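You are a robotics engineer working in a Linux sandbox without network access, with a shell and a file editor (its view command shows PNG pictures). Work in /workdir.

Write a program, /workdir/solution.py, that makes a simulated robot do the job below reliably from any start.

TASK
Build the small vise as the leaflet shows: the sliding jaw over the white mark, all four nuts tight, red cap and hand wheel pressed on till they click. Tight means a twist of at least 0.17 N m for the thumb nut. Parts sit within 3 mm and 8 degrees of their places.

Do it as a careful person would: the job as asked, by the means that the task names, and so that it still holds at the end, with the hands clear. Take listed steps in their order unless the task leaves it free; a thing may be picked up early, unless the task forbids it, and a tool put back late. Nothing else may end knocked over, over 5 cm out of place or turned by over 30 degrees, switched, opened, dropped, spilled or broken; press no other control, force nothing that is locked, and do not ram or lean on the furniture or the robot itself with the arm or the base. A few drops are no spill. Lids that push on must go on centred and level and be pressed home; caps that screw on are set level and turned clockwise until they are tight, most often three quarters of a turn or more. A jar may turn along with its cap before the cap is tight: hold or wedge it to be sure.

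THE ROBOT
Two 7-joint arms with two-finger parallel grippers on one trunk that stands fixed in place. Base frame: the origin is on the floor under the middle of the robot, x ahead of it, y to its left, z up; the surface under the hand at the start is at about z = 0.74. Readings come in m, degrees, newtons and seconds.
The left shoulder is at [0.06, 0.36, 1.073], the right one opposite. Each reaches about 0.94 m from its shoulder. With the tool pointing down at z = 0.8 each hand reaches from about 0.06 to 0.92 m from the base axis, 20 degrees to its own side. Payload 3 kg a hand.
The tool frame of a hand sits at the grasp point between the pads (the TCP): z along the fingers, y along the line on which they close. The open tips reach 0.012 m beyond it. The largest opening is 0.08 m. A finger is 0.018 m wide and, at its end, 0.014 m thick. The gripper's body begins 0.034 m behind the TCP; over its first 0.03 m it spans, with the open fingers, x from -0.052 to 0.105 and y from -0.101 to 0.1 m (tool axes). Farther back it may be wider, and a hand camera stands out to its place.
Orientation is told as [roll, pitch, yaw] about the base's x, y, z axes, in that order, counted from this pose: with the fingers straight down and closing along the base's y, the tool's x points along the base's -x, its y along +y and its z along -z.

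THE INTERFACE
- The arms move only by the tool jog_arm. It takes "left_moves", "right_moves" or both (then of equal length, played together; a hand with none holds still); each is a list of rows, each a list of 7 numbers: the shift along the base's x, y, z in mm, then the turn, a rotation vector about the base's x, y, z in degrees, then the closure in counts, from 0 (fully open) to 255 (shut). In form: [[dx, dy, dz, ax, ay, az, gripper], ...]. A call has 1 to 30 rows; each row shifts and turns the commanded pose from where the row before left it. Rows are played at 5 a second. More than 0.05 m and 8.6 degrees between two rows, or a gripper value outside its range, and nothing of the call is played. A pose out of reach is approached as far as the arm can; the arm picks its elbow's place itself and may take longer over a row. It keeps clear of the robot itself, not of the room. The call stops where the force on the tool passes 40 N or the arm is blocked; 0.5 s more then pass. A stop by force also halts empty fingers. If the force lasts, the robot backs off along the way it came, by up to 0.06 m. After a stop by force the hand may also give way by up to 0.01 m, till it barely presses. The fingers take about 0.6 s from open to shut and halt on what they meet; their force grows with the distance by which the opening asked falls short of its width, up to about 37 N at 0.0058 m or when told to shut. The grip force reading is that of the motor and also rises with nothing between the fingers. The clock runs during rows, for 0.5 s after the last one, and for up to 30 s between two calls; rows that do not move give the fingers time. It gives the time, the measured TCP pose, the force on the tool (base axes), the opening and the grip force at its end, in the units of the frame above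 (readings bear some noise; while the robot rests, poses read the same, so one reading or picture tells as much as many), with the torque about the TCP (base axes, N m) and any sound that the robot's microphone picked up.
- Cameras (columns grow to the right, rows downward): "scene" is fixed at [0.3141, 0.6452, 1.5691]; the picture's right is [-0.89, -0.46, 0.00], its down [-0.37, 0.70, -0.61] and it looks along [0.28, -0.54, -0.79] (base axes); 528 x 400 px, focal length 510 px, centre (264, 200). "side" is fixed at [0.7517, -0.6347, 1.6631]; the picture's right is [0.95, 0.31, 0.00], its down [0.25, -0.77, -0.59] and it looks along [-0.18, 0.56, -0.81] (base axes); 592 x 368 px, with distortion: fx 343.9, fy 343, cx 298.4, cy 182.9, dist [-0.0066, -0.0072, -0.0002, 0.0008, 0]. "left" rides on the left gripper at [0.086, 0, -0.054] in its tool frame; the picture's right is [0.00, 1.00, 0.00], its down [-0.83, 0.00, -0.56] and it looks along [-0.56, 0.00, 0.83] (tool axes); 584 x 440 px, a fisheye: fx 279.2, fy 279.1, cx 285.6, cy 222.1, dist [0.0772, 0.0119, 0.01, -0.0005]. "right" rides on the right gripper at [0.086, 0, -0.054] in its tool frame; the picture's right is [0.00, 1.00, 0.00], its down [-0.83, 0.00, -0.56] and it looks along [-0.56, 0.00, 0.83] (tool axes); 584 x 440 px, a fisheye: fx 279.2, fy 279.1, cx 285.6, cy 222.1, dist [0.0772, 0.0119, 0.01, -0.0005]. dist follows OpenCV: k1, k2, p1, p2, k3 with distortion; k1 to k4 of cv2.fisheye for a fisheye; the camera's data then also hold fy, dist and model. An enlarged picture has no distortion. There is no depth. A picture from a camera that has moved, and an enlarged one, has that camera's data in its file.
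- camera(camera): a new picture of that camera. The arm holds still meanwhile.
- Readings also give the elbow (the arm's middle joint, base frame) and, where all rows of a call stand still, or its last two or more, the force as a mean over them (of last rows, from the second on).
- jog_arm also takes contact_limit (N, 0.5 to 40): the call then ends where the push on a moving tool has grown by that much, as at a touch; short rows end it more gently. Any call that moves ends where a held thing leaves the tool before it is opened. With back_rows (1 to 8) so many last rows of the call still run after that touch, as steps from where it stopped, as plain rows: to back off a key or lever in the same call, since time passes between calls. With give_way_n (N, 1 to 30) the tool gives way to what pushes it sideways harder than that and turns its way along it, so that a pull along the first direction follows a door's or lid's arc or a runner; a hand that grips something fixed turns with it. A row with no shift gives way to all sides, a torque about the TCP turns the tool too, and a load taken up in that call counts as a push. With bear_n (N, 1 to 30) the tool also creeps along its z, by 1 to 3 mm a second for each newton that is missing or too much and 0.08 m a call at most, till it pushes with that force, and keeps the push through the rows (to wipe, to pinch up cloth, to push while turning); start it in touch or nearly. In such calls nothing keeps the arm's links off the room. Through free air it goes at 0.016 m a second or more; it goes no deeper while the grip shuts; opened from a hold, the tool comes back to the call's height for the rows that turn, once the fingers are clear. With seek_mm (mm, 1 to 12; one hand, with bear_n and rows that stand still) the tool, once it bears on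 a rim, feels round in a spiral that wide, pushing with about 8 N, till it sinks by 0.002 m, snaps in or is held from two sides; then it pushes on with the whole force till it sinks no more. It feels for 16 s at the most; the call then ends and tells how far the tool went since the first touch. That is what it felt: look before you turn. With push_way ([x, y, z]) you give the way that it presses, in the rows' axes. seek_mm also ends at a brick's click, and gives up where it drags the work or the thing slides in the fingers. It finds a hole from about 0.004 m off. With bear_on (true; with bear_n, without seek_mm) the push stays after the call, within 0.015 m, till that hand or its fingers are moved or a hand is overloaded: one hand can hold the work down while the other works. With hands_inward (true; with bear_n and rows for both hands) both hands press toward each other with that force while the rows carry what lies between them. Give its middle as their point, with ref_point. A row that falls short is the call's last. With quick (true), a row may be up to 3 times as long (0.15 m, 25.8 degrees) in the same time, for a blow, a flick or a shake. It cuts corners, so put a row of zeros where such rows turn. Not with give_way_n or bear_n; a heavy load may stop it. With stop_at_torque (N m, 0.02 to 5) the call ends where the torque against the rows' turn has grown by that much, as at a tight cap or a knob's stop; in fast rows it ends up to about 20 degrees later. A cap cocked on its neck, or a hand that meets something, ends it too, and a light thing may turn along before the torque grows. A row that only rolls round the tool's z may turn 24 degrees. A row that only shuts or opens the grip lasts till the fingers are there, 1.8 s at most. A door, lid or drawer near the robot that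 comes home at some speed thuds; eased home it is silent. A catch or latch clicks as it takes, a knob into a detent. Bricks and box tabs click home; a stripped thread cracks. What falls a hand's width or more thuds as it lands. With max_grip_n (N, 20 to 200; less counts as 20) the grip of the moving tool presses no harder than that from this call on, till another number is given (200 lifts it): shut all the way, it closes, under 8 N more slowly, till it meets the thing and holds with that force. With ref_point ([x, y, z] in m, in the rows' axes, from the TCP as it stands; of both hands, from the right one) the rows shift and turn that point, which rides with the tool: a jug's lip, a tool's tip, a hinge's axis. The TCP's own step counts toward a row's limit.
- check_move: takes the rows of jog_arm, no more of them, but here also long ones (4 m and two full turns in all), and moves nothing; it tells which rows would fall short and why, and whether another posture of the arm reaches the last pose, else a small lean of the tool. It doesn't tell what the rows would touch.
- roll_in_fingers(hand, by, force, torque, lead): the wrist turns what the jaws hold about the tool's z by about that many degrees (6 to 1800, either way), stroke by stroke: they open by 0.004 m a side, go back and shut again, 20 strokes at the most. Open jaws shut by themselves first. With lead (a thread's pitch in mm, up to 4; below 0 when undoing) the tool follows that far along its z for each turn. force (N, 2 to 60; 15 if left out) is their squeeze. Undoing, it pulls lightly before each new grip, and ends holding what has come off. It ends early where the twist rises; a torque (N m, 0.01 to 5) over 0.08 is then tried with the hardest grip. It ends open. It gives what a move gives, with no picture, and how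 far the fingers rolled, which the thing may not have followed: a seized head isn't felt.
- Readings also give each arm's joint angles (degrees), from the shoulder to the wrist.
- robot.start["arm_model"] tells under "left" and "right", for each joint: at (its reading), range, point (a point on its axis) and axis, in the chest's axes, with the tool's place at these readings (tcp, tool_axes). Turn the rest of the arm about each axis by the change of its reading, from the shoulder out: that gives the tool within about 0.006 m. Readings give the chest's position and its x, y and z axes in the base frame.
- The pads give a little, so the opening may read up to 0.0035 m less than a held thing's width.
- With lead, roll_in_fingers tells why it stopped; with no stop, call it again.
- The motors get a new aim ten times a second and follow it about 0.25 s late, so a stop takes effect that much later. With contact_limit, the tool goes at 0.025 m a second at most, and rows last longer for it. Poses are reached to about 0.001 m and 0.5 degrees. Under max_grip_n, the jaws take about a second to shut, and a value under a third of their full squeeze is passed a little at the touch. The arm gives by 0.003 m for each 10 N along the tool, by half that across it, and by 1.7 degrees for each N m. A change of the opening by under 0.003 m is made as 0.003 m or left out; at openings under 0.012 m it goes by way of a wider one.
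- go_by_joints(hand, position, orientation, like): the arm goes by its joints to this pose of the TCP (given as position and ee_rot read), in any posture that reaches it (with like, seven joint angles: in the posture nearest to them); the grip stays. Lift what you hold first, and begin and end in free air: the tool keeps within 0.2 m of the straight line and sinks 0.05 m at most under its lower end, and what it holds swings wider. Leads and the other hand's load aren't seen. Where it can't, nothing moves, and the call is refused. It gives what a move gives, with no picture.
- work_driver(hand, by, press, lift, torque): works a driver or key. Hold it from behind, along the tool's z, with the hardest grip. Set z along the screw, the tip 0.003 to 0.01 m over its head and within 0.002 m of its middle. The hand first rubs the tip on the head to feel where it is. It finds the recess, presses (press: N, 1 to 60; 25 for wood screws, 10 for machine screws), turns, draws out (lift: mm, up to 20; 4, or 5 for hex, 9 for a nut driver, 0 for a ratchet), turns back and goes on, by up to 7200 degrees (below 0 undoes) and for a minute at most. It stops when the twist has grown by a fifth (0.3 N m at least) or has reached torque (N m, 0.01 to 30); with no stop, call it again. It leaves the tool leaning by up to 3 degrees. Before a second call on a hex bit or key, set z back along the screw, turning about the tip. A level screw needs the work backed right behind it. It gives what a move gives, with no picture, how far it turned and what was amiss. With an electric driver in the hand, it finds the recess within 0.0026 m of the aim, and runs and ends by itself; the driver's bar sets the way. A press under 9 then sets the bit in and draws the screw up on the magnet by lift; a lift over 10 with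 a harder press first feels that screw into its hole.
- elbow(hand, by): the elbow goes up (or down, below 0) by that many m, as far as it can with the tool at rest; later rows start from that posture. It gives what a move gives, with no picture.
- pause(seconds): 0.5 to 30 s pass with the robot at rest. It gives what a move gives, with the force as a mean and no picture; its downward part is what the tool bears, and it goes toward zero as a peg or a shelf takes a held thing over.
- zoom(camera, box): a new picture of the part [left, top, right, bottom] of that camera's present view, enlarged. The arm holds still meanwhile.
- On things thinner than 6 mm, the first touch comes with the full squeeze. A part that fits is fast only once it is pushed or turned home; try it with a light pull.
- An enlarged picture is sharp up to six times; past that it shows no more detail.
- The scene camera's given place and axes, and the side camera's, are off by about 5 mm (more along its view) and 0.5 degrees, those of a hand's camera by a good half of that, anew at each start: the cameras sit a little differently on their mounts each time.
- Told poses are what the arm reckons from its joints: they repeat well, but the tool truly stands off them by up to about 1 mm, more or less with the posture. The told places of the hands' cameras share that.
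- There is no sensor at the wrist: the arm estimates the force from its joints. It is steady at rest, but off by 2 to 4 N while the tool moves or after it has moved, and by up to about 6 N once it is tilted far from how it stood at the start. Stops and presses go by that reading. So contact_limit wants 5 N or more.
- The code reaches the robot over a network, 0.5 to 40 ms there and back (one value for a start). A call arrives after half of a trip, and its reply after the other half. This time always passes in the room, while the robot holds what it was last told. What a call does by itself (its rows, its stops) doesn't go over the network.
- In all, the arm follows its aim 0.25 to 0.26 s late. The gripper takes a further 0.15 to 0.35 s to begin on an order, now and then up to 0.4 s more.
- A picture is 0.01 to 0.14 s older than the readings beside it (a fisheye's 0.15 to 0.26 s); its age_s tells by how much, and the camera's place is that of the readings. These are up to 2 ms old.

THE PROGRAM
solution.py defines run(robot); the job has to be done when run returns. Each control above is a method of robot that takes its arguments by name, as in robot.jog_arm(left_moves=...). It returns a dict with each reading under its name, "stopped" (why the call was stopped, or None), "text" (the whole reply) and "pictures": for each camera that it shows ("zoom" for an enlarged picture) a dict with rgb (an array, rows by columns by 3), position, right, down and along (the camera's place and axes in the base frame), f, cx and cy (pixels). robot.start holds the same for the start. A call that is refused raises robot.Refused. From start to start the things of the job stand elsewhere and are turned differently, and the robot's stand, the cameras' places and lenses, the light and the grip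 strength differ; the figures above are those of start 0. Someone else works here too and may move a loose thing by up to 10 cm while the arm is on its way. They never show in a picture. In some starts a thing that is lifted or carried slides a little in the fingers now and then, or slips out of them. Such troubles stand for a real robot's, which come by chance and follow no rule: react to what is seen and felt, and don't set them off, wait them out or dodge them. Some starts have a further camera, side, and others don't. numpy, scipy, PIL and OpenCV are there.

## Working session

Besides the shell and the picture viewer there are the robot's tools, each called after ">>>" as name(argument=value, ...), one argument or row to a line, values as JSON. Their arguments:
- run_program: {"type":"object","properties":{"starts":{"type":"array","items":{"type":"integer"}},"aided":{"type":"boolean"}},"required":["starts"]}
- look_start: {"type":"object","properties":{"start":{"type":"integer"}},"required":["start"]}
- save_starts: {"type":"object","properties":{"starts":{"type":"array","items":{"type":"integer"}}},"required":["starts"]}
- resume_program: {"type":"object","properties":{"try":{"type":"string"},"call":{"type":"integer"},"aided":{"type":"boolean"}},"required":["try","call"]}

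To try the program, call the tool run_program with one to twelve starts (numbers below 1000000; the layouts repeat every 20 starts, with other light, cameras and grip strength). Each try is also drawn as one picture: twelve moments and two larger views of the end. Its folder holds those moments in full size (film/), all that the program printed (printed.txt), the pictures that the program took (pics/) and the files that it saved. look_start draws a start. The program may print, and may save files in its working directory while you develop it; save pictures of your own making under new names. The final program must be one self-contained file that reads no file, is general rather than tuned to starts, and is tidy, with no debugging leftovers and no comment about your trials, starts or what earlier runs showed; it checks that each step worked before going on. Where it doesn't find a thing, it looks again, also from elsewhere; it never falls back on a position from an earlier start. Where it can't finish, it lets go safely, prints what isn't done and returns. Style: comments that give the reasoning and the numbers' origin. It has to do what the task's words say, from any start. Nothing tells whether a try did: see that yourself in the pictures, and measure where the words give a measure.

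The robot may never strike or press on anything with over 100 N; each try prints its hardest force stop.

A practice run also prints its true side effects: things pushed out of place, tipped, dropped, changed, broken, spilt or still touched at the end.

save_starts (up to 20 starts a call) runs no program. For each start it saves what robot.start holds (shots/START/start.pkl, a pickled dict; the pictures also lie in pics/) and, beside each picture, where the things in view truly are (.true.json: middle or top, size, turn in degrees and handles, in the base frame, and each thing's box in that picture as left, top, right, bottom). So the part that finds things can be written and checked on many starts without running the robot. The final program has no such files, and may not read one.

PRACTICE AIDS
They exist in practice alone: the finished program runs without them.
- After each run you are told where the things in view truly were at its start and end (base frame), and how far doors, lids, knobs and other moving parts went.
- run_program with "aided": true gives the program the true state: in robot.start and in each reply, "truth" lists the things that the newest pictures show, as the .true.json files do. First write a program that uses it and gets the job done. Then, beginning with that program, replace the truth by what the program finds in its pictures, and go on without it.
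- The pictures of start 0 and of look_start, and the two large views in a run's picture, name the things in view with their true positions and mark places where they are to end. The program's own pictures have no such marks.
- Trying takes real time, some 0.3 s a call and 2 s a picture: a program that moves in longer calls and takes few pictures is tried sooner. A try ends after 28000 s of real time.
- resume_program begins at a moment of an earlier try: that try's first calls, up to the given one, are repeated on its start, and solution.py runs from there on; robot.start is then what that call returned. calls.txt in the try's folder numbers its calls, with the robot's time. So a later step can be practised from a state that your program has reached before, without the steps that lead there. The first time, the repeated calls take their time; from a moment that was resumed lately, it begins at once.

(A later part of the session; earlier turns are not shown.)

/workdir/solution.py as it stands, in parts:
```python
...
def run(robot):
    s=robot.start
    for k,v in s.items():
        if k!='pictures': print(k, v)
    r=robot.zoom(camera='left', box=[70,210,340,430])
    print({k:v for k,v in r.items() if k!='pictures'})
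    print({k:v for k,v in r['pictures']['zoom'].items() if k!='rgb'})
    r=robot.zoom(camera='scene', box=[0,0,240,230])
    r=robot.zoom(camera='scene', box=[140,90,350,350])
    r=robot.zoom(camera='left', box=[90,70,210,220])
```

View /workdir/runs/002_start0/pics/001_zoom.png

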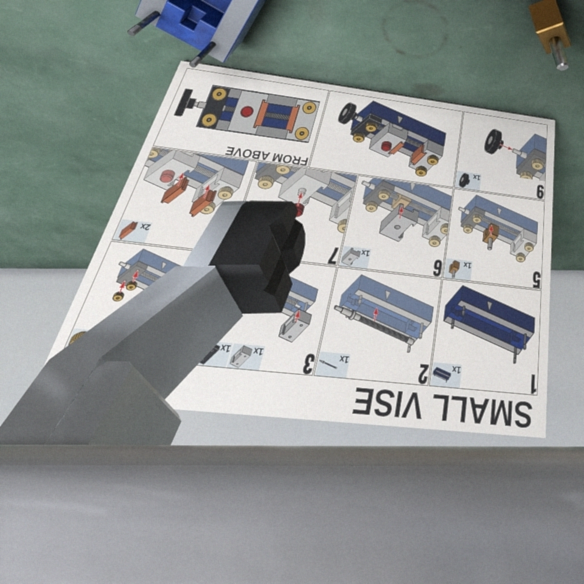

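View /workdir/runs/002_start0/pics/002_zoom.png

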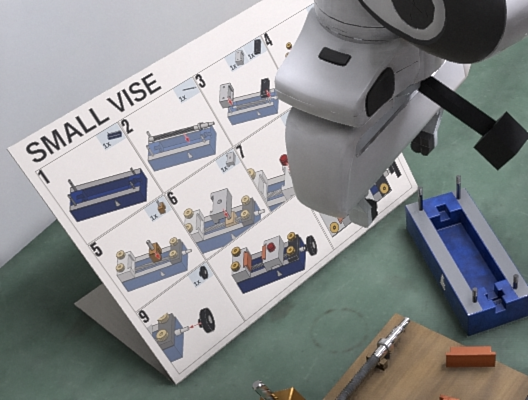

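View /workdir/runs/002_start0/pics/003_zoom.png

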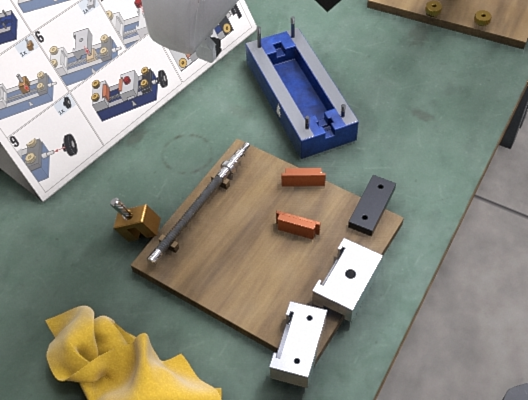

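View /workdir/runs/002_start0/film.png

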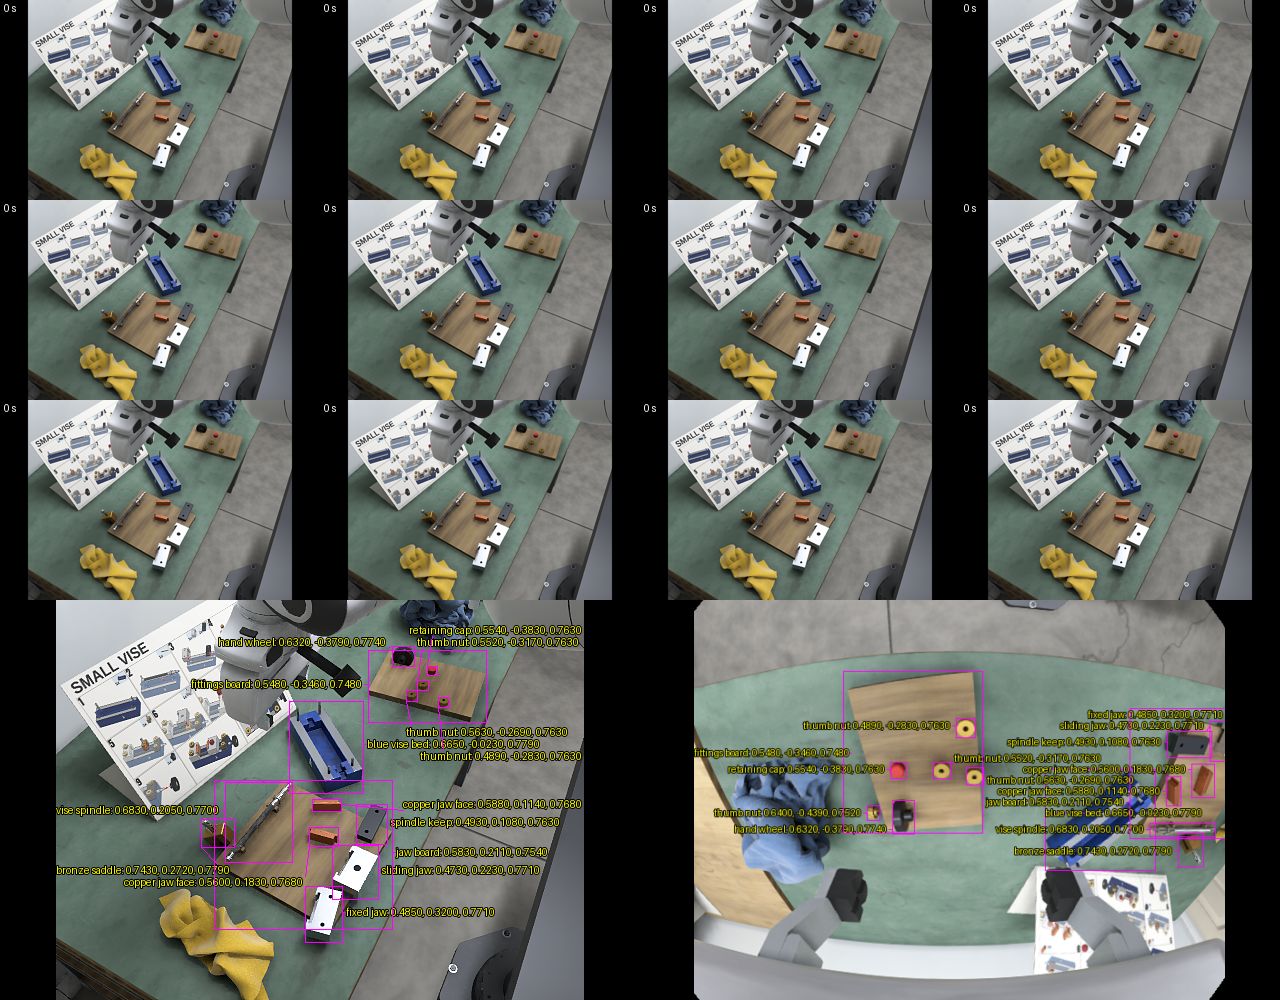

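```bash
cd /workdir; cat > tab.py <<'E'
import pickle, json, glob, numpy as np, cv2
allt={}
for s in range(20):
    th={}
    for f in glob.glob(f'shots/{s}/pics/*.true.json'):
        for t in json.load(open(f))['things']:
            th[(t['name'],tuple(t['centre']))]=t
    allt[s]=list(th.values())
names=sorted({t['name'] for s in allt for t in allt[s]})
for n in names:
    print(n)
    for s in allt:
        L=[t for t in allt[s] if t['name']==n]
        print('  ',s,' | '.join(f"{t['centre']} y{t['yaw']:.0f} t{t['tilt']} {t['foot_top_z'] if len(L)<3 else ''}" for t in L), L[0]['size'] if L else '')
E
python3 tab.py
python3 - <<'E'
import cv2, numpy as np, pickle
for k in range(2):
    ims=[]
    for s in range(10*k,10*k+10):
        st=pickle.load(open(f'/workdir/shots/{s}/start.pkl','rb'))
        im=st['pictures']['scene']['rgb'][:,:,::-1].copy()
        print(s, im.shape, list(st['pictures']), st['left_position'], st['right_position'], st['left_ee_rot'], st['right_ee_rot'], st['chest position'])
        im=cv2.resize(im,(528,400)); cv2.putText(im,str(s),(5,25),0,1,(0,0,255),2)
        ims.append(im)
    ims+= [ims[0]*0]*2
    cv2.imwrite(f'/workdir/pics/m{k}.png',np.vstack([np.hstack(ims[i*3:i*3+3]) for i in range(4)]))
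E
```

```text
blue vise bed
   0 [0.665, -0.023, 0.779] y142 t0 [0.74, 0.819] [0.2, 0.084, 0.079]
   1 [0.561, 0.015, 0.779] y-139 t0 [0.74, 0.819] [0.2, 0.084, 0.079]
   2 [0.648, -0.028, 0.779] y-10 t0 [0.74, 0.819] [0.2, 0.084, 0.079]
   3 [0.694, -0.097, 0.779] y-137 t0 [0.74, 0.819] [0.2, 0.084, 0.079]
   4 [0.472, -0.03, 0.779] y-81 t0 [0.74, 0.819] [0.2, 0.084, 0.079]
   5 [0.456, 0.065, 0.779] y25 t0 [0.74, 0.819] [0.2, 0.084, 0.079]
   6 [0.547, -0.201, 0.779] y-165 t0 [0.74, 0.819] [0.2, 0.084, 0.079]
   7 [0.623, -0.134, 0.779] y74 t0 [0.74, 0.819] [0.2, 0.084, 0.079]
   8 [0.537, -0.119, 0.779] y6 t0 [0.74, 0.819] [0.2, 0.084, 0.079]
   9 [0.58, -0.145, 0.779] y-139 t0 [0.74, 0.819] [0.2, 0.084, 0.079]
   10 [0.535, 0.03, 0.779] y-14 t0 [0.74, 0.819] [0.2, 0.084, 0.079]
   11 [0.505, 0.042, 0.779] y-25 t0 [0.74, 0.819] [0.2, 0.084, 0.079]
   12 [0.51, -0.081, 0.779] y-143 t0 [0.74, 0.819] [0.2, 0.084, 0.079]
   13 [0.645, -0.02, 0.779] y-162 t0 [0.74, 0.819] [0.2, 0.084, 0.079]
   14 [0.716, -0.013, 0.779] y9 t0 [0.74, 0.819] [0.2, 0.084, 0.079]
   15 [0.643, 0.001, 0.779] y7 t0 [0.74, 0.819] [0.2, 0.084, 0.079]
   16 [0.645, -0.138, 0.779] y126 t0 [0.74, 0.819] [0.2, 0.084, 0.079]
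   17 [0.493, 0.01, 0.779] y-45 t0 [0.74, 0.819] [0.2, 0.084, 0.079]
   18 [0.565, -0.017, 0.779] y-130 t0 [0.74, 0.819] [0.2, 0.084, 0.079]
   19 [0.623, -0.028, 0.779] y-49 t0 [0.74, 0.819] [0.2, 0.084, 0.079]
bronze saddle
   0 [0.743, 0.272, 0.779] y113 t26 [0.739, 0.818] [0.026, 0.043, 0.066]
   1 [0.525, 0.317, 0.789] y180 t0 [0.756, 0.822] [0.026, 0.043, 0.066]
   2 [0.619, 0.242, 0.789] y-174 t0 [0.756, 0.822] [0.026, 0.043, 0.066]
   3 [0.676, 0.147, 0.789] y176 t0 [0.756, 0.822] [0.026, 0.043, 0.066]
   4 [0.48, 0.298, 0.789] y-90 t0 [0.756, 0.822] [0.026, 0.043, 0.066]
   5 [0.438, 0.263, 0.789] y140 t0 [0.756, 0.822] [0.026, 0.043, 0.066]
   6 [0.632, 0.126, 0.778] y75 t25 [0.739, 0.817] [0.026, 0.043, 0.066]
   7 [0.631, 0.085, 0.789] y131 t0 [0.756, 0.822] [0.026, 0.043, 0.066]
   8 [0.519, 0.03, 0.789] y-22 t0 [0.756, 0.822] [0.026, 0.043, 0.066]
   9 [0.562, 0.121, 0.789] y-130 t0 [0.756, 0.822] [0.026, 0.043, 0.066]
   10 [0.633, 0.394, 0.773] y-84 t0 [0.74, 0.806] [0.026, 0.043, 0.066]
   11 [0.633, 0.287, 0.773] y-26 t0 [0.74, 0.806] [0.026, 0.043, 0.066]
   12 [0.571, 0.148, 0.789] y29 t0 [0.756, 0.822] [0.026, 0.043, 0.066]
   13 [0.614, 0.227, 0.789] y-66 t0 [0.756, 0.822] [0.026, 0.043, 0.066]
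   14 [0.648, 0.193, 0.789] y138 t0 [0.756, 0.822] [0.026, 0.043, 0.066]
   15 [0.585, 0.205, 0.789] y139 t0 [0.756, 0.822] [0.026, 0.043, 0.066]
   16 [0.787, 0.097, 0.773] y65 t0 [0.74, 0.806] [0.026, 0.043, 0.066]
   17 [0.403, 0.155, 0.789] y-49 t0 [0.756, 0.822] [0.026, 0.043, 0.066]
   18 [0.567, 0.206, 0.789] y73 t0 [0.756, 0.822] [0.026, 0.043, 0.066]
   19 [0.608, 0.189, 0.789] y-106 t0 [0.756, 0.822] [0.026, 0.043, 0.066]
copper jaw face
   0 [0.56, 0.183, 0.768] y100 t0 [0.756, 0.78] | [0.588, 0.114, 0.768] y-61 t0 [0.756, 0.78] [0.012, 0.056, 0.024]
   1 [0.546, 0.371, 0.768] y103 t0 [0.756, 0.78] | [0.688, 0.303, 0.752] y124 t0 [0.74, 0.764] [0.012, 0.056, 0.024]
   2 [0.658, 0.335, 0.768] y59 t0 [0.756, 0.78] | [0.596, 0.36, 0.768] y126 t0 [0.756, 0.78] [0.012, 0.056, 0.024]
   3 [0.784, 0.205, 0.752] y111 t0 [0.74, 0.764] | [0.656, 0.286, 0.768] y-154 t0 [0.756, 0.78] [0.012, 0.056, 0.024]
   4 [0.509, 0.371, 0.768] y44 t0 [0.756, 0.78] | [0.489, 0.242, 0.768] y77 t0 [0.756, 0.78] [0.012, 0.056, 0.024]
   5 [0.437, 0.339, 0.768] y93 t0 [0.756, 0.78] | [0.583, 0.373, 0.752] y-15 t0 [0.74, 0.764] [0.012, 0.056, 0.024]
   6 [0.513, 0.23, 0.768] y-62 t0 [0.756, 0.78] | [0.501, 0.184, 0.768] y-95 t0 [0.756, 0.78] [0.012, 0.056, 0.024]
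   7 [0.584, 0.22, 0.768] y-144 t0 [0.756, 0.78] | [0.605, 0.127, 0.768] y94 t0 [0.756, 0.78] [0.012, 0.056, 0.024]
   8 [0.482, 0.209, 0.768] y0 t0 [0.756, 0.78] | [0.33, 0.023, 0.746] y130 t90 [0.74, 0.752] [0.012, 0.056, 0.024]
   9 [0.551, 0.231, 0.768] y-88 t0 [0.756, 0.78] | [0.678, 0.157, 0.746] y2 t90 [0.74, 0.752] [0.012, 0.056, 0.024]
   10 [0.514, 0.34, 0.768] y-103 t0 [0.756, 0.78] | [0.523, 0.288, 0.768] y65 t0 [0.756, 0.78] [0.012, 0.056, 0.024]
   11 [0.387, 0.348, 0.768] y-96 t0 [0.756, 0.78] | [0.414, 0.409, 0.768] y62 t0 [0.756, 0.78] [0.012, 0.056, 0.024]
   12 [0.52, 0.294, 0.768] y179 t0 [0.756, 0.78] | [0.419, 0.233, 0.768] y-125 t0 [0.756, 0.78] [0.012, 0.056, 0.024]
   13 [0.686, 0.352, 0.752] y3 t0 [0.74, 0.764] | [0.572, 0.357, 0.768] y75 t0 [0.756, 0.78] [0.012, 0.056, 0.024]
   14 [0.688, 0.379, 0.768] y-57 t0 [0.756, 0.78] | [0.827, 0.22, 0.752] y-167 t0 [0.74, 0.764] [0.012, 0.056, 0.024]
   15 [0.621, 0.271, 0.768] y71 t0 [0.756, 0.78] | [0.731, 0.256, 0.752] y125 t0 [0.74, 0.764] [0.012, 0.056, 0.024]
   16 [0.652, 0.265, 0.768] y-26 t0 [0.756, 0.78] | [0.66, 0.149, 0.768] y-128 t0 [0.756, 0.78] [0.012, 0.056, 0.024]
   17 [0.451, 0.332, 0.768] y-170 t0 [0.756, 0.78] | [0.455, 0.25, 0.768] y16 t0 [0.756, 0.78] [0.012, 0.056, 0.024]
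   18 [0.567, 0.375, 0.768] y-91 t0 [0.756, 0.78] | [0.574, 0.317, 0.768] y133 t0 [0.756, 0.78] [0.012, 0.056, 0.024]
   19 [0.622, 0.338, 0.768] y-75 t0 [0.756, 0.78] | [0.604, 0.241, 0.768] y77 t0 [0.756, 0.78] [0.012, 0.056, 0.024]
fittings board
   0 [0.548, -0.346, 0.748] y-84 t0 [0.74, 0.756] [0.17, 0.25, 0.016]
   1  
   2 [0.585, -0.279, 0.748] y-86 t0 [0.74, 0.756] [0.17, 0.25, 0.016]
   3 [0.649, -0.334, 0.748] y-100 t0 [0.74, 0.756] [0.17, 0.25, 0.016]
   4  
   5  
   6 [0.49, -0.429, 0.748] y-92 t0 [0.74, 0.756] [0.17, 0.25, 0.016]
   7  
   8 [0.502, -0.437, 0.748] y-97 t0 [0.74, 0.756] [0.17, 0.25, 0.016]
   9 [0.537, -0.378, 0.748] y-97 t0 [0.74, 0.756] [0.17, 0.25, 0.016]
   10  
   11 [0.511, -0.244, 0.748] y-104 t0 [0.74, 0.756] [0.17, 0.25, 0.016]
   12 [0.535, -0.329, 0.748] y-90 t0 [0.74, 0.756] [0.17, 0.25, 0.016]
   13 [0.576, -0.295, 0.748] y-94 t0 [0.74, 0.756] [0.17, 0.25, 0.016]
   14 [0.668, -0.296, 0.748] y-76 t0 [0.74, 0.756] [0.17, 0.25, 0.016]
   15 [0.576, -0.236, 0.748] y-86 t0 [0.74, 0.756] [0.17, 0.25, 0.016]
   16 [0.656, -0.379, 0.748] y-89 t0 [0.74, 0.756] [0.17, 0.25, 0.016]
   17  
   18 [0.58, -0.28, 0.748] y-90 t0 [0.74, 0.756] [0.17, 0.25, 0.016]
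   19  
fixed jaw
   0 [0.485, 0.32, 0.771] y12 t0 [0.756, 0.786] [0.042, 0.08, 0.03]
   1 [0.46, 0.425, 0.771] y-176 t0 [0.756, 0.786] [0.042, 0.08, 0.03]
   2 [0.503, 0.349, 0.771] y36 t0 [0.756, 0.786] [0.042, 0.08, 0.03]
   3 [0.52, 0.325, 0.771] y-75 t0 [0.756, 0.786] [0.042, 0.08, 0.03]
   4 [0.421, 0.361, 0.771] y81 t0 [0.756, 0.786] [0.042, 0.08, 0.03]
   5 [0.366, 0.4, 0.771] y75 t0 [0.756, 0.786] [0.042, 0.08, 0.03]
   6 [0.409, 0.205, 0.771] y-93 t0 [0.756, 0.786] [0.042, 0.08, 0.03]
   7 [0.439, 0.206, 0.768] y-140 t20 [0.74, 0.796] [0.042, 0.08, 0.03]
   8 [0.334, 0.22, 0.764] y-26 t32 [0.74, 0.788] [0.042, 0.08, 0.03]
   9 [0.387, 0.265, 0.768] y45 t18 [0.74, 0.795] [0.042, 0.08, 0.03]
   10 [0.393, 0.422, 0.771] y6 t0 [0.756, 0.786] [0.042, 0.08, 0.03]
   11 [0.349, 0.415, 0.771] y6 t0 [0.756, 0.786] [0.042, 0.08, 0.03]
   12 [0.411, 0.313, 0.771] y-38 t0 [0.756, 0.786] [0.042, 0.08, 0.03]
   13 [0.466, 0.313, 0.771] y51 t0 [0.756, 0.786] [0.042, 0.08, 0.03]
   14 [0.555, 0.37, 0.771] y-77 t0 [0.756, 0.786] [0.042, 0.08, 0.03]
   15 [0.552, 0.378, 0.771] y167 t0 [0.756, 0.786] [0.042, 0.08, 0.03]
   16 [0.519, 0.256, 0.771] y37 t0 [0.756, 0.786] [0.042, 0.08, 0.03]
   17 [0.32, 0.341, 0.771] y44 t0 [0.756, 0.786] [0.042, 0.08, 0.03]
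   18 [0.47, 0.373, 0.771] y140 t0 [0.756, 0.786] [0.042, 0.08, 0.03]
   19 [0.5, 0.345, 0.771] y175 t0 [0.756, 0.786] [0.042, 0.08, 0.03]
hand wheel
   0 [0.632, -0.379, 0.774] y-71 t90 [0.747, 0.801] [0.054, 0.054, 0.026]
   1 [0.618, -0.272, 0.774] y-73 t90 [0.747, 0.801] [0.054, 0.054, 0.026]
   2 [0.668, -0.314, 0.774] y-68 t90 [0.747, 0.801] [0.054, 0.054, 0.026]
   3 [0.721, -0.389, 0.774] y-88 t90 [0.747, 0.801] [0.054, 0.054, 0.026]
   4 [0.555, -0.33, 0.774] y-76 t90 [0.747, 0.801] [0.054, 0.054, 0.026]
   5 [0.537, -0.27, 0.774] y-74 t90 [0.747, 0.801] [0.054, 0.054, 0.026]
   6 [0.568, -0.472, 0.774] y-74 t90 [0.747, 0.801] [0.054, 0.054, 0.026]
   7 [0.66, -0.471, 0.774] y-76 t90 [0.747, 0.801] [0.054, 0.054, 0.026]
   8 [0.577, -0.487, 0.774] y-81 t90 [0.747, 0.801] [0.054, 0.054, 0.026]
   9 [0.612, -0.428, 0.774] y-81 t90 [0.747, 0.801] [0.054, 0.054, 0.026]
   10 [0.568, -0.321, 0.774] y-80 t90 [0.747, 0.801] [0.054, 0.054, 0.026]
   11 [0.579, -0.303, 0.774] y-90 t90 [0.747, 0.801] [0.054, 0.054, 0.026]
   12 [0.615, -0.37, 0.774] y-72 t90 [0.747, 0.801] [0.054, 0.054, 0.026]
   13 [0.653, -0.341, 0.774] y-77 t90 [0.747, 0.801] [0.054, 0.054, 0.026]
   14 [0.755, -0.316, 0.774] y-64 t90 [0.747, 0.801] [0.054, 0.054, 0.026]
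   15 [0.659, -0.271, 0.774] y-73 t90 [0.747, 0.801] [0.054, 0.054, 0.026]
   16 [0.736, -0.419, 0.774] y-76 t90 [0.747, 0.801] [0.054, 0.054, 0.026]
   17 [0.515, -0.333, 0.774] y-83 t90 [0.747, 0.801] [0.054, 0.054, 0.026]
   18 [0.66, -0.321, 0.774] y-74 t90 [0.747, 0.801] [0.054, 0.054, 0.026]
   19 [0.652, -0.327, 0.774] y-80 t90 [0.747, 0.801] [0.054, 0.054, 0.026]
jaw board
   0 [0.583, 0.211, 0.754] y-93 t0 [0.74, 0.769] [0.23, 0.25, 0.029]
   1 [0.52, 0.313, 0.754] y-91 t0 [0.74, 0.769] [0.23, 0.25, 0.029]
   2 [0.608, 0.245, 0.754] y-99 t0 [0.74, 0.769] [0.23, 0.25, 0.029]
   3 [0.63, 0.215, 0.754] y-90 t0 [0.74, 0.769] [0.23, 0.25, 0.029]
   4 [0.469, 0.268, 0.754] y-86 t0 [0.74, 0.769] [0.23, 0.25, 0.029]
   5 [0.407, 0.316, 0.754] y-85 t0 [0.74, 0.769] [0.23, 0.25, 0.029]
   6 [0.475, 0.121, 0.754] y-93 t0 [0.74, 0.769] [0.23, 0.25, 0.029]
   7 [0.581, 0.116, 0.754] y-86 t0 [0.74, 0.769] [0.23, 0.25, 0.029]
   8 [0.477, 0.111, 0.754] y-93 t0 [0.74, 0.769] [0.23, 0.25, 0.029]
   9 [0.528, 0.159, 0.754] y-88 t0 [0.74, 0.769] [0.23, 0.25, 0.029]
   10 [0.48, 0.315, 0.754] y-90 t0 [0.74, 0.769] [0.23, 0.25, 0.029]
   11 [0.434, 0.308, 0.754] y-90 t0 [0.74, 0.769] [0.23, 0.25, 0.029]
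   12  
   13 [0.559, 0.246, 0.754] y-84 t0 [0.74, 0.769] [0.23, 0.25, 0.029]
   14 [0.669, 0.266, 0.754] y-92 t0 [0.74, 0.769] [0.23, 0.25, 0.029]
   15 [0.581, 0.3, 0.754] y-91 t0 [0.74, 0.769] [0.23, 0.25, 0.029]
   16 [0.627, 0.165, 0.754] y-89 t0 [0.74, 0.769] [0.23, 0.25, 0.029]
   17 [0.443, 0.266, 0.754] y-90 t0 [0.74, 0.769] [0.23, 0.25, 0.029]
   18 [0.543, 0.264, 0.754] y-88 t0 [0.74, 0.769] [0.23, 0.25, 0.029]
   19 [0.578, 0.238, 0.754] y-103 t0 [0.74, 0.769] [0.23, 0.25, 0.029]
retaining cap
   0 [0.554, -0.383, 0.763] y175 t0 [0.756, 0.77] [0.022, 0.022, 0.014]
   1 [0.658, -0.176, 0.763] y-132 t0 [0.756, 0.77] [0.022, 0.022, 0.014]
   2 [0.716, -0.196, 0.747] y178 t0 [0.74, 0.754] [0.022, 0.022, 0.014]
   3 [0.686, -0.425, 0.763] y46 t0 [0.756, 0.77] [0.022, 0.022, 0.014]
   4 [0.578, -0.258, 0.763] y180 t0 [0.756, 0.77] [0.022, 0.022, 0.014]
   5 [0.506, -0.327, 0.747] y-122 t0 [0.74, 0.754] [0.022, 0.022, 0.014]
   6 [0.479, -0.404, 0.763] y115 t0 [0.756, 0.77] [0.022, 0.022, 0.014]
   7 [0.516, -0.41, 0.763] y171 t0 [0.756, 0.77] [0.022, 0.022, 0.014]
   8 [0.542, -0.405, 0.763] y-141 t0 [0.756, 0.77] [0.022, 0.022, 0.014]
   9 [0.569, -0.315, 0.763] y40 t0 [0.756, 0.77] [0.022, 0.022, 0.014]
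   10 [0.395, -0.232, 0.763] y-159 t0 [0.756, 0.77] [0.022, 0.022, 0.014]
   11 [0.313, -0.216, 0.747] y14 t0 [0.74, 0.754] [0.022, 0.022, 0.014]
   12 [0.419, -0.427, 0.747] y-115 t0 [0.74, 0.754] [0.022, 0.022, 0.014]
   13 [0.539, -0.214, 0.763] y132 t0 [0.756, 0.77] [0.022, 0.022, 0.014]
   14 [0.616, -0.259, 0.763] y-151 t0 [0.756, 0.77] [0.022, 0.022, 0.014]
   15 [0.455, -0.246, 0.763] y165 t0 [0.756, 0.77] [0.022, 0.022, 0.014]
   16 [0.677, -0.423, 0.763] y79 t0 [0.756, 0.77] [0.022, 0.022, 0.014]
   17 [0.339, -0.428, 0.751] y21 t90 [0.737, 0.764] [0.022, 0.022, 0.014]
   18 [0.631, -0.184, 0.751] y13 t86 [0.736, 0.766] [0.022, 0.022, 0.014]
   19 [0.482, -0.204, 0.763] y109 t0 [0.756, 0.77] [0.022, 0.022, 0.014]
sliding jaw
   0 [0.473, 0.223, 0.771] y179 t0 [0.756, 0.786] [0.05, 0.08, 0.03]
   1 [0.45, 0.307, 0.771] y-91 t0 [0.756, 0.786] [0.05, 0.08, 0.03]
   2 [0.538, 0.249, 0.771] y-99 t0 [0.756, 0.786] [0.05, 0.08, 0.03]
   3 [0.526, 0.205, 0.771] y144 t0 [0.756, 0.786] [0.05, 0.08, 0.03]
   4 [0.388, 0.265, 0.771] y-175 t0 [0.756, 0.786] [0.05, 0.08, 0.03]
   5 [0.338, 0.303, 0.771] y-85 t0 [0.756, 0.786] [0.05, 0.08, 0.03]
   6 [0.405, 0.118, 0.771] y-93 t0 [0.756, 0.786] [0.05, 0.08, 0.03]
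   7 [0.512, 0.104, 0.771] y-86 t0 [0.756, 0.786] [0.05, 0.08, 0.03]
   8 [0.409, 0.088, 0.771] y98 t0 [0.756, 0.786] [0.05, 0.08, 0.03]
   9 [0.42, 0.153, 0.771] y-115 t0 [0.756, 0.786] [0.05, 0.08, 0.03]
   10 [0.426, 0.3, 0.771] y120 t0 [0.756, 0.786] [0.05, 0.08, 0.03]
   11 [0.364, 0.301, 0.771] y-90 t0 [0.756, 0.786] [0.05, 0.08, 0.03]
   12 [0.677, 0.234, 0.755] y167 t0 [0.74, 0.77] [0.05, 0.08, 0.03]
   13 [0.49, 0.232, 0.771] y-84 t0 [0.756, 0.786] [0.05, 0.08, 0.03]
   14 [0.594, 0.271, 0.771] y81 t0 [0.756, 0.786] [0.05, 0.08, 0.03]
   15 [0.511, 0.295, 0.771] y-91 t0 [0.756, 0.786] [0.05, 0.08, 0.03]
   16 [0.557, 0.157, 0.771] y-89 t0 [0.756, 0.786] [0.05, 0.08, 0.03]
   17 [0.373, 0.259, 0.771] y-90 t0 [0.756, 0.786] [0.05, 0.08, 0.03]
   18 [0.485, 0.26, 0.771] y6 t0 [0.756, 0.786] [0.05, 0.08, 0.03]
   19 [0.508, 0.247, 0.771] y-103 t0 [0.756, 0.786] [0.05, 0.08, 0.03]
spindle keep
   0 [0.493, 0.108, 0.763] y-178 t0 [0.756, 0.77] [0.032, 0.08, 0.014]
   1 [0.449, 0.229, 0.763] y-91 t0 [0.756, 0.77] [0.032, 0.08, 0.014]
   2 [0.482, 0.189, 0.763] y-90 t0 [0.756, 0.77] [0.032, 0.08, 0.014]
   3 [0.56, 0.13, 0.763] y-90 t0 [0.756, 0.77] [0.032, 0.08, 0.014]
   4 [0.405, 0.179, 0.763] y-86 t0 [0.756, 0.77] [0.032, 0.08, 0.014]
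   5 [0.354, 0.201, 0.763] y-120 t0 [0.756, 0.77] [0.032, 0.08, 0.014]
   6 [0.342, 0.017, 0.761] y-27 t24 [0.74, 0.783] [0.032, 0.08, 0.014]
   7 [0.552, 0.024, 0.763] y-86 t0 [0.756, 0.77] [0.032, 0.08, 0.014]
   8 [0.635, 0.065, 0.747] y-26 t0 [0.74, 0.754] [0.032, 0.08, 0.014]
   9 [0.412, 0.062, 0.763] y-74 t0 [0.756, 0.77] [0.032, 0.08, 0.014]
   10 [0.335, 0.219, 0.747] y8 t0 [0.74, 0.754] [0.032, 0.08, 0.014]
   11 [0.363, 0.201, 0.763] y162 t0 [0.756, 0.77] [0.032, 0.08, 0.014]
   12 [0.446, 0.132, 0.763] y-91 t0 [0.756, 0.77] [0.032, 0.08, 0.014]
   13 [0.539, 0.152, 0.763] y112 t0 [0.756, 0.77] [0.032, 0.08, 0.014]
   14 [0.568, 0.181, 0.763] y91 t0 [0.756, 0.77] [0.032, 0.08, 0.014]
   15 [0.482, 0.204, 0.763] y85 t0 [0.756, 0.77] [0.032, 0.08, 0.014]
   16 [0.559, 0.079, 0.763] y-89 t0 [0.756, 0.77] [0.032, 0.08, 0.014]
   17 [0.32, 0.18, 0.763] y119 t0 [0.756, 0.77] [0.032, 0.08, 0.014]
   18 [0.476, 0.176, 0.763] y-88 t0 [0.756, 0.77] [0.032, 0.08, 0.014]
   19 [0.45, 0.182, 0.763] y43 t0 [0.756, 0.77] [0.032, 0.08, 0.014]
thumb nut
   0 [0.563, -0.269, 0.763] y17 t0  | [0.64, -0.439, 0.752] y9 t90  | [0.489, -0.283, 0.763] y95 t0  | [0.552, -0.317, 0.763] y67 t0  [0.025, 0.024, 0.015]
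   1 [0.399, -0.144, 0.747] y54 t0  | [0.606, -0.312, 0.763] y-101 t0  | [0.616, -0.132, 0.75] y-152 t45  | [0.567, -0.136, 0.75] y-158 t46  [0.025, 0.024, 0.015]
   2 [0.656, -0.179, 0.752] y-46 t67  | [0.445, -0.214, 0.75] y58 t45  | [0.567, -0.322, 0.763] y77 t0  | [0.591, -0.278, 0.763] y81 t0  [0.025, 0.024, 0.015]
   3 [0.756, -0.301, 0.763] y-112 t0  | [0.618, -0.378, 0.763] y-66 t0  | [0.527, -0.356, 0.763] y-172 t0  | [0.673, -0.237, 0.747] y-108 t0  [0.025, 0.024, 0.015]
   4 [0.613, -0.208, 0.75] y-28 t45  | [0.335, -0.322, 0.752] y-81 t90  | [0.489, -0.236, 0.763] y-162 t0  | [0.412, -0.321, 0.763] y117 t0  [0.025, 0.024, 0.015]
   5 [0.453, -0.106, 0.747] y166 t180  | [0.293, -0.304, 0.747] y139 t180  | [0.449, -0.259, 0.763] y104 t0  | [0.349, -0.243, 0.763] y21 t0  [0.025, 0.024, 0.015]
   6 [0.604, -0.335, 0.749] y57 t21  | [0.487, -0.305, 0.747] y118 t180  | [0.393, -0.465, 0.763] y0 t0  | [0.351, -0.394, 0.747] y-175 t0  [0.025, 0.024, 0.015]
   7 [0.701, -0.374, 0.763] y-167 t0  | [0.417, -0.454, 0.747] y37 t180  | [0.546, -0.349, 0.763] y14 t0  | [0.692, -0.531, 0.75] y-164 t44  [0.025, 0.024, 0.015]
   8 [0.442, -0.48, 0.763] y145 t0  | [0.357, -0.492, 0.747] y116 t0  | [0.369, -0.39, 0.75] y-158 t44  | [0.479, -0.559, 0.747] y-22 t180  [0.025, 0.024, 0.015]
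   9 [0.653, -0.315, 0.763] y85 t0  | [0.543, -0.477, 0.75] y166 t44  | [0.535, -0.43, 0.763] y-20 t0  | [0.61, -0.509, 0.747] y-97 t180  [0.025, 0.024, 0.015]
   10 [0.573, -0.274, 0.763] y174 t0  | [0.648, -0.274, 0.747] y156 t180  | [0.506, -0.224, 0.763] y178 t0  | [0.605, -0.186, 0.749] y104 t20  [0.025, 0.024, 0.015]
   11 [0.508, -0.197, 0.763] y32 t0  | [0.441, -0.237, 0.763] y168 t0  | [0.375, -0.29, 0.763] y109 t0  | [0.484, -0.291, 0.763] y11 t0  [0.025, 0.024, 0.015]
   12 [0.55, -0.274, 0.763] y-116 t0  | [0.502, -0.377, 0.763] y-58 t0  | [0.67, -0.296, 0.75] y66 t44  | [0.4, -0.364, 0.75] y108 t44  [0.025, 0.024, 0.015]
   13 [0.532, -0.304, 0.763] y44 t0  | [0.493, -0.194, 0.75] y-46 t46  | [0.438, -0.337, 0.75] y70 t44  | [0.681, -0.281, 0.763] y47 t0  [0.025, 0.024, 0.015]
   14 [0.588, -0.312, 0.763] y10 t0  | [0.572, -0.369, 0.763] y-113 t0  | [0.684, -0.304, 0.763] y-136 t0  | [0.677, -0.37, 0.763] y-65 t0  [0.025, 0.024, 0.015]
   15 [0.629, -0.356, 0.747] y-79 t180  | [0.695, -0.327, 0.747] y77 t0  | [0.677, -0.148, 0.763] y-48 t0  | [0.611, -0.134, 0.752] y-175 t90  [0.025, 0.024, 0.015]
   16 [0.517, -0.442, 0.752] y-96 t90  | [0.672, -0.35, 0.763] y81 t0  | [0.597, -0.281, 0.747] y-113 t0  | [0.774, -0.477, 0.752] y3 t90  [0.025, 0.024, 0.015]
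   17 [0.365, -0.264, 0.763] y-152 t0  | [0.307, -0.238, 0.75] y-152 t45  | [0.449, -0.252, 0.763] y177 t0  | [0.554, -0.221, 0.763] y50 t0  [0.025, 0.024, 0.015]
   18 [0.716, -0.227, 0.75] y40 t45  | [0.528, -0.338, 0.763] y88 t0  | [0.556, -0.182, 0.747] y-55 t0  | [0.443, -0.341, 0.75] y108 t44  [0.025, 0.024, 0.015]
   19 [0.554, -0.378, 0.747] y99 t0  | [0.676, -0.191, 0.75] y164 t44  | [0.581, -0.243, 0.763] y-42 t0  | [0.462, -0.355, 0.763] y10 t0  [0.025, 0.024, 0.015]
vise leaflet
   0  
   1  
   2  
   3  
   4  
   5 [0.786, -0.087, 0.873] y-80 t0 [0.74, 1.005] [0.42, 0.193, 0.265]
   6  
   7  
   8  
   9  
   10  
   11  
   12 [0.902, -0.013, 0.873] y-96 t0 [0.74, 1.005] [0.42, 0.193, 0.265]
   13  
   14  
   15  
   16  
   17 [0.752, 0.102, 0.873] y-89 t0 [0.74, 1.005] [0.42, 0.193, 0.265]
   18  
   19  
vise spindle
   0 [0.683, 0.205, 0.77] y176 t90 [0.76, 0.78] [0.02, 0.02, 0.21]
   1 [0.62, 0.311, 0.77] y179 t90 [0.76, 0.78] [0.02, 0.02, 0.21]
   2 [0.707, 0.228, 0.77] y170 t90 [0.76, 0.78] [0.02, 0.02, 0.21]
   3 [0.73, 0.215, 0.77] y179 t90 [0.76, 0.78] [0.02, 0.02, 0.21]
   4 [0.569, 0.275, 0.77] y-176 t90 [0.76, 0.78] [0.02, 0.02, 0.21]
   5 [0.507, 0.324, 0.77] y-176 t90 [0.76, 0.78] [0.02, 0.02, 0.21]
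   6 [0.575, 0.116, 0.77] y177 t90 [0.76, 0.78] [0.02, 0.02, 0.21]
   7 [0.681, 0.122, 0.77] y-177 t90 [0.76, 0.78] [0.02, 0.02, 0.21]
   8 [0.577, 0.106, 0.77] y177 t90 [0.76, 0.78] [0.02, 0.02, 0.21]
   9 [0.628, 0.162, 0.77] y-179 t90 [0.76, 0.78] [0.02, 0.02, 0.21]
   10 [0.58, 0.315, 0.77] y180 t90 [0.76, 0.78] [0.02, 0.02, 0.21]
   11 [0.534, 0.309, 0.77] y-180 t90 [0.76, 0.78] [0.02, 0.02, 0.21]
   12 [0.618, 0.213, 0.77] y178 t90 [0.76, 0.78] [0.02, 0.02, 0.21]
   13 [0.658, 0.256, 0.77] y-175 t90 [0.76, 0.78] [0.02, 0.02, 0.21]
   14 [0.769, 0.262, 0.77] y177 t90 [0.76, 0.78] [0.02, 0.02, 0.21]
   15 [0.681, 0.298, 0.77] y177 t90 [0.76, 0.78] [0.02, 0.02, 0.21]
   16 [0.727, 0.167, 0.77] y-179 t90 [0.76, 0.78] [0.02, 0.02, 0.21]
   17 [0.543, 0.265, 0.77] y179 t90 [0.76, 0.78] [0.02, 0.02, 0.21]
   18 [0.643, 0.267, 0.77] y-178 t90 [0.76, 0.78] [0.02, 0.02, 0.21]
   19 [0.675, 0.215, 0.77] y166 t90 [0.76, 0.78] [0.02, 0.02, 0.21]
yellow polishing cloth
   0  
0 (400, 528, 3) ['scene', 'right', 'left', 'side'] [0.6143, 0.2003, 1.0964] [0.4712, -0.2988, 1.0423] [0.0, 0.0, 0.0] [0.0, 0.0, 0.0] [0.0001, 0.0, 1.0731]
1 (400, 528, 3) ['scene', 'right', 'left', 'side'] [0.5773, 0.3721, 1.0189] [0.6486, -0.2269, 1.0802] [0.0, 0.0, 0.0] [0.0, 0.1, 0.0] [-0.0002, 0.0001, 1.0729]
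2 (400, 528, 3) ['scene', 'right', 'left', 'side'] [0.511, 0.2612, 1.0432] [0.5263, -0.2284, 1.0582] [0.0, 0.0, 0.0] [0.0, 0.0, 0.0] [-0.0, -0.0001, 1.073]
3 (400, 528, 3) ['scene', 'right', 'left', 'side'] [0.5145, 0.1725, 1.0737] [0.6298, -0.2894, 1.0025] [0.1, 0.0, -0.1] [0.0, 0.0, 0.0] [-0.0001, -0.0, 1.0732]
4 (400, 528, 3) ['scene', 'right', 'left', 'side'] [0.5358, 0.2983, 1.0062] [0.6443, -0.1881, 1.0516] [0.0, 0.0, -0.1] [0.0, 0.0, 0.0] [0.0, 0.0, 1.0731]
5 (400, 528, 3) ['scene', 'right', 'left', 'side'] [0.4631, 0.2226, 1.0022] [0.6054, -0.2308, 1.002] [0.0, 0.0, 0.0] [0.0, 0.0, 0.0] [0.0001, 0.0002, 1.0731]
6 (400, 528, 3) ['scene', 'right', 'left', 'side'] [0.5706, 0.1218, 1.0854] [0.5328, -0.3403, 1.0637] [0.1, 0.0, 0.0] [0.0, 0.0, 0.0] [0.0001, -0.0001, 1.073]
7 (400, 528, 3) ['scene', 'right', 'left', 'side'] [0.6361, 0.1254, 1.009] [0.5186, -0.3169, 1.1042] [0.0, 0.0, 0.0] [0.0, 0.1, 0.0] [0.0001, 0.0001, 1.073]
8 (400, 528, 3) ['scene', 'right', 'left', 'side'] [0.4816, 0.0592, 1.0069] [0.5194, -0.4516, 1.04] [0.0, 0.0, 0.0] [0.0, 0.0, 0.0] [0.0002, -0.0001, 1.0731]
9 (400, 528, 3) ['scene', 'right', 'left', 'side'] [0.406, 0.0594, 1.085] [0.4851, -0.2915, 1.0029] [0.0, 0.0, -0.1] [0.0, 0.0, 0.0] [0.0, -0.0001, 1.073]
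10 (400, 528, 3) ['scene', 'right', 'left', 'side'] [0.4591, 0.3025, 1.0238] [0.5386, -0.1133, 1.0723] [0.0, 0.0, 0.0] [0.0, 0.0, 0.0] [0.0, -0.0, 1.073]
11 (400, 528, 3) ['scene', 'right', 'left', 'side'] [0.574, 0.291, 1.0721] [0.5164, -0.1509, 1.0539] [0.0, 0.0, 0.0] [0.0, 0.0, 0.0] [-0.0, -0.0001, 1.073]
12 (400, 528, 3) ['scene', 'right', 'left', 'side'] [0.6835, 0.1442, 1.0452] [0.5736, -0.3297, 1.0588] [0.0, -0.1, 0.1] [0.0, 0.0, 0.1] [-0.0, 0.0, 1.073]
13 (400, 528, 3) ['scene', 'right', 'left', 'side'] [0.4915, 0.2469, 1.0897] [0.6575, -0.2231, 1.0391] [0.0, 0.0, 0.1] [0.0, -0.2, -0.3] [0.0001, -0.0, 1.0731]
14 (400, 528, 3) ['scene', 'right', 'left', 'side'] [0.5473, 0.2956, 1.09] [0.5748, -0.2186, 1.065] [0.0, -0.1, 0.1] [0.0, 0.0, 0.1] [-0.0001, 0.0, 1.073]
15 (400, 528, 3) ['scene', 'right', 'left', 'side'] [0.5152, 0.2194, 1.0591] [0.5604, -0.1624, 1.0812] [-0.1, -0.1, -0.1] [0.0, 0.0, 0.0] [-0.0001, -0.0002, 1.0729]
16 (400, 528, 3) ['scene', 'right', 'left', 'side'] [0.6003, 0.1843, 1.0504] [0.4844, -0.3295, 1.0388] [0.0, 0.0, 0.0] [0.0, 0.0, 0.1] [-0.0001, 0.0, 1.0729]
17 (400, 528, 3) ['scene', 'right', 'left', 'side'] [0.5183, 0.21, 1.0022] [0.6459, -0.2539, 1.0177] [0.0, 0.0, 0.0] [0.0, 0.0, 0.0] [0.0002, 0.0, 1.073]
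18 (400, 528, 3) ['scene', 'right', 'left', 'side'] [0.5542, 0.2731, 1.0162] [0.5465, -0.2598, 1.0427] [0.0, 0.0, 0.0] [0.0, -0.1, 0.0] [-0.0, 0.0001, 1.0731]
19 (400, 528, 3) ['scene', 'right', 'left', 'side'] [0.6403, 0.275, 1.024] [0.6223, -0.2728, 1.0889] [-0.1, -0.1, -0.2] [0.0, -0.1, 0.1] [-0.0001, -0.0001, 1.073]Traceback (most recent call last):
  File "/workdir/tab.py", line 14, in <module>
    print('  ',s,' | '.join(f"{t['centre']} y{t['yaw']:.0f} t{t['tilt']} {t['foot_top_z'] if len(L)<3 else ''}" for t in L), L[0]['size'] if L else '')
                 ~~~~~~~~~~^^^^^^^^^^^^^^^^^^^^^^^^^^^^^^^^^^^^^^^^^^^^^^^^^^^^^^^^^^^^^^^^^^^^^^^^^^^^^^^^^^^^^^^^^^^^^^^^
  File "/workdir/tab.py", line 14, in <genexpr>
    print('  ',s,' | '.join(f"{t['centre']} y{t['yaw']:.0f} t{t['tilt']} {t['foot_top_z'] if len(L)<3 else ''}" for t in L), L[0]['size'] if L else '')
                                              ~^^^^^^^
KeyError: 'yaw'
```

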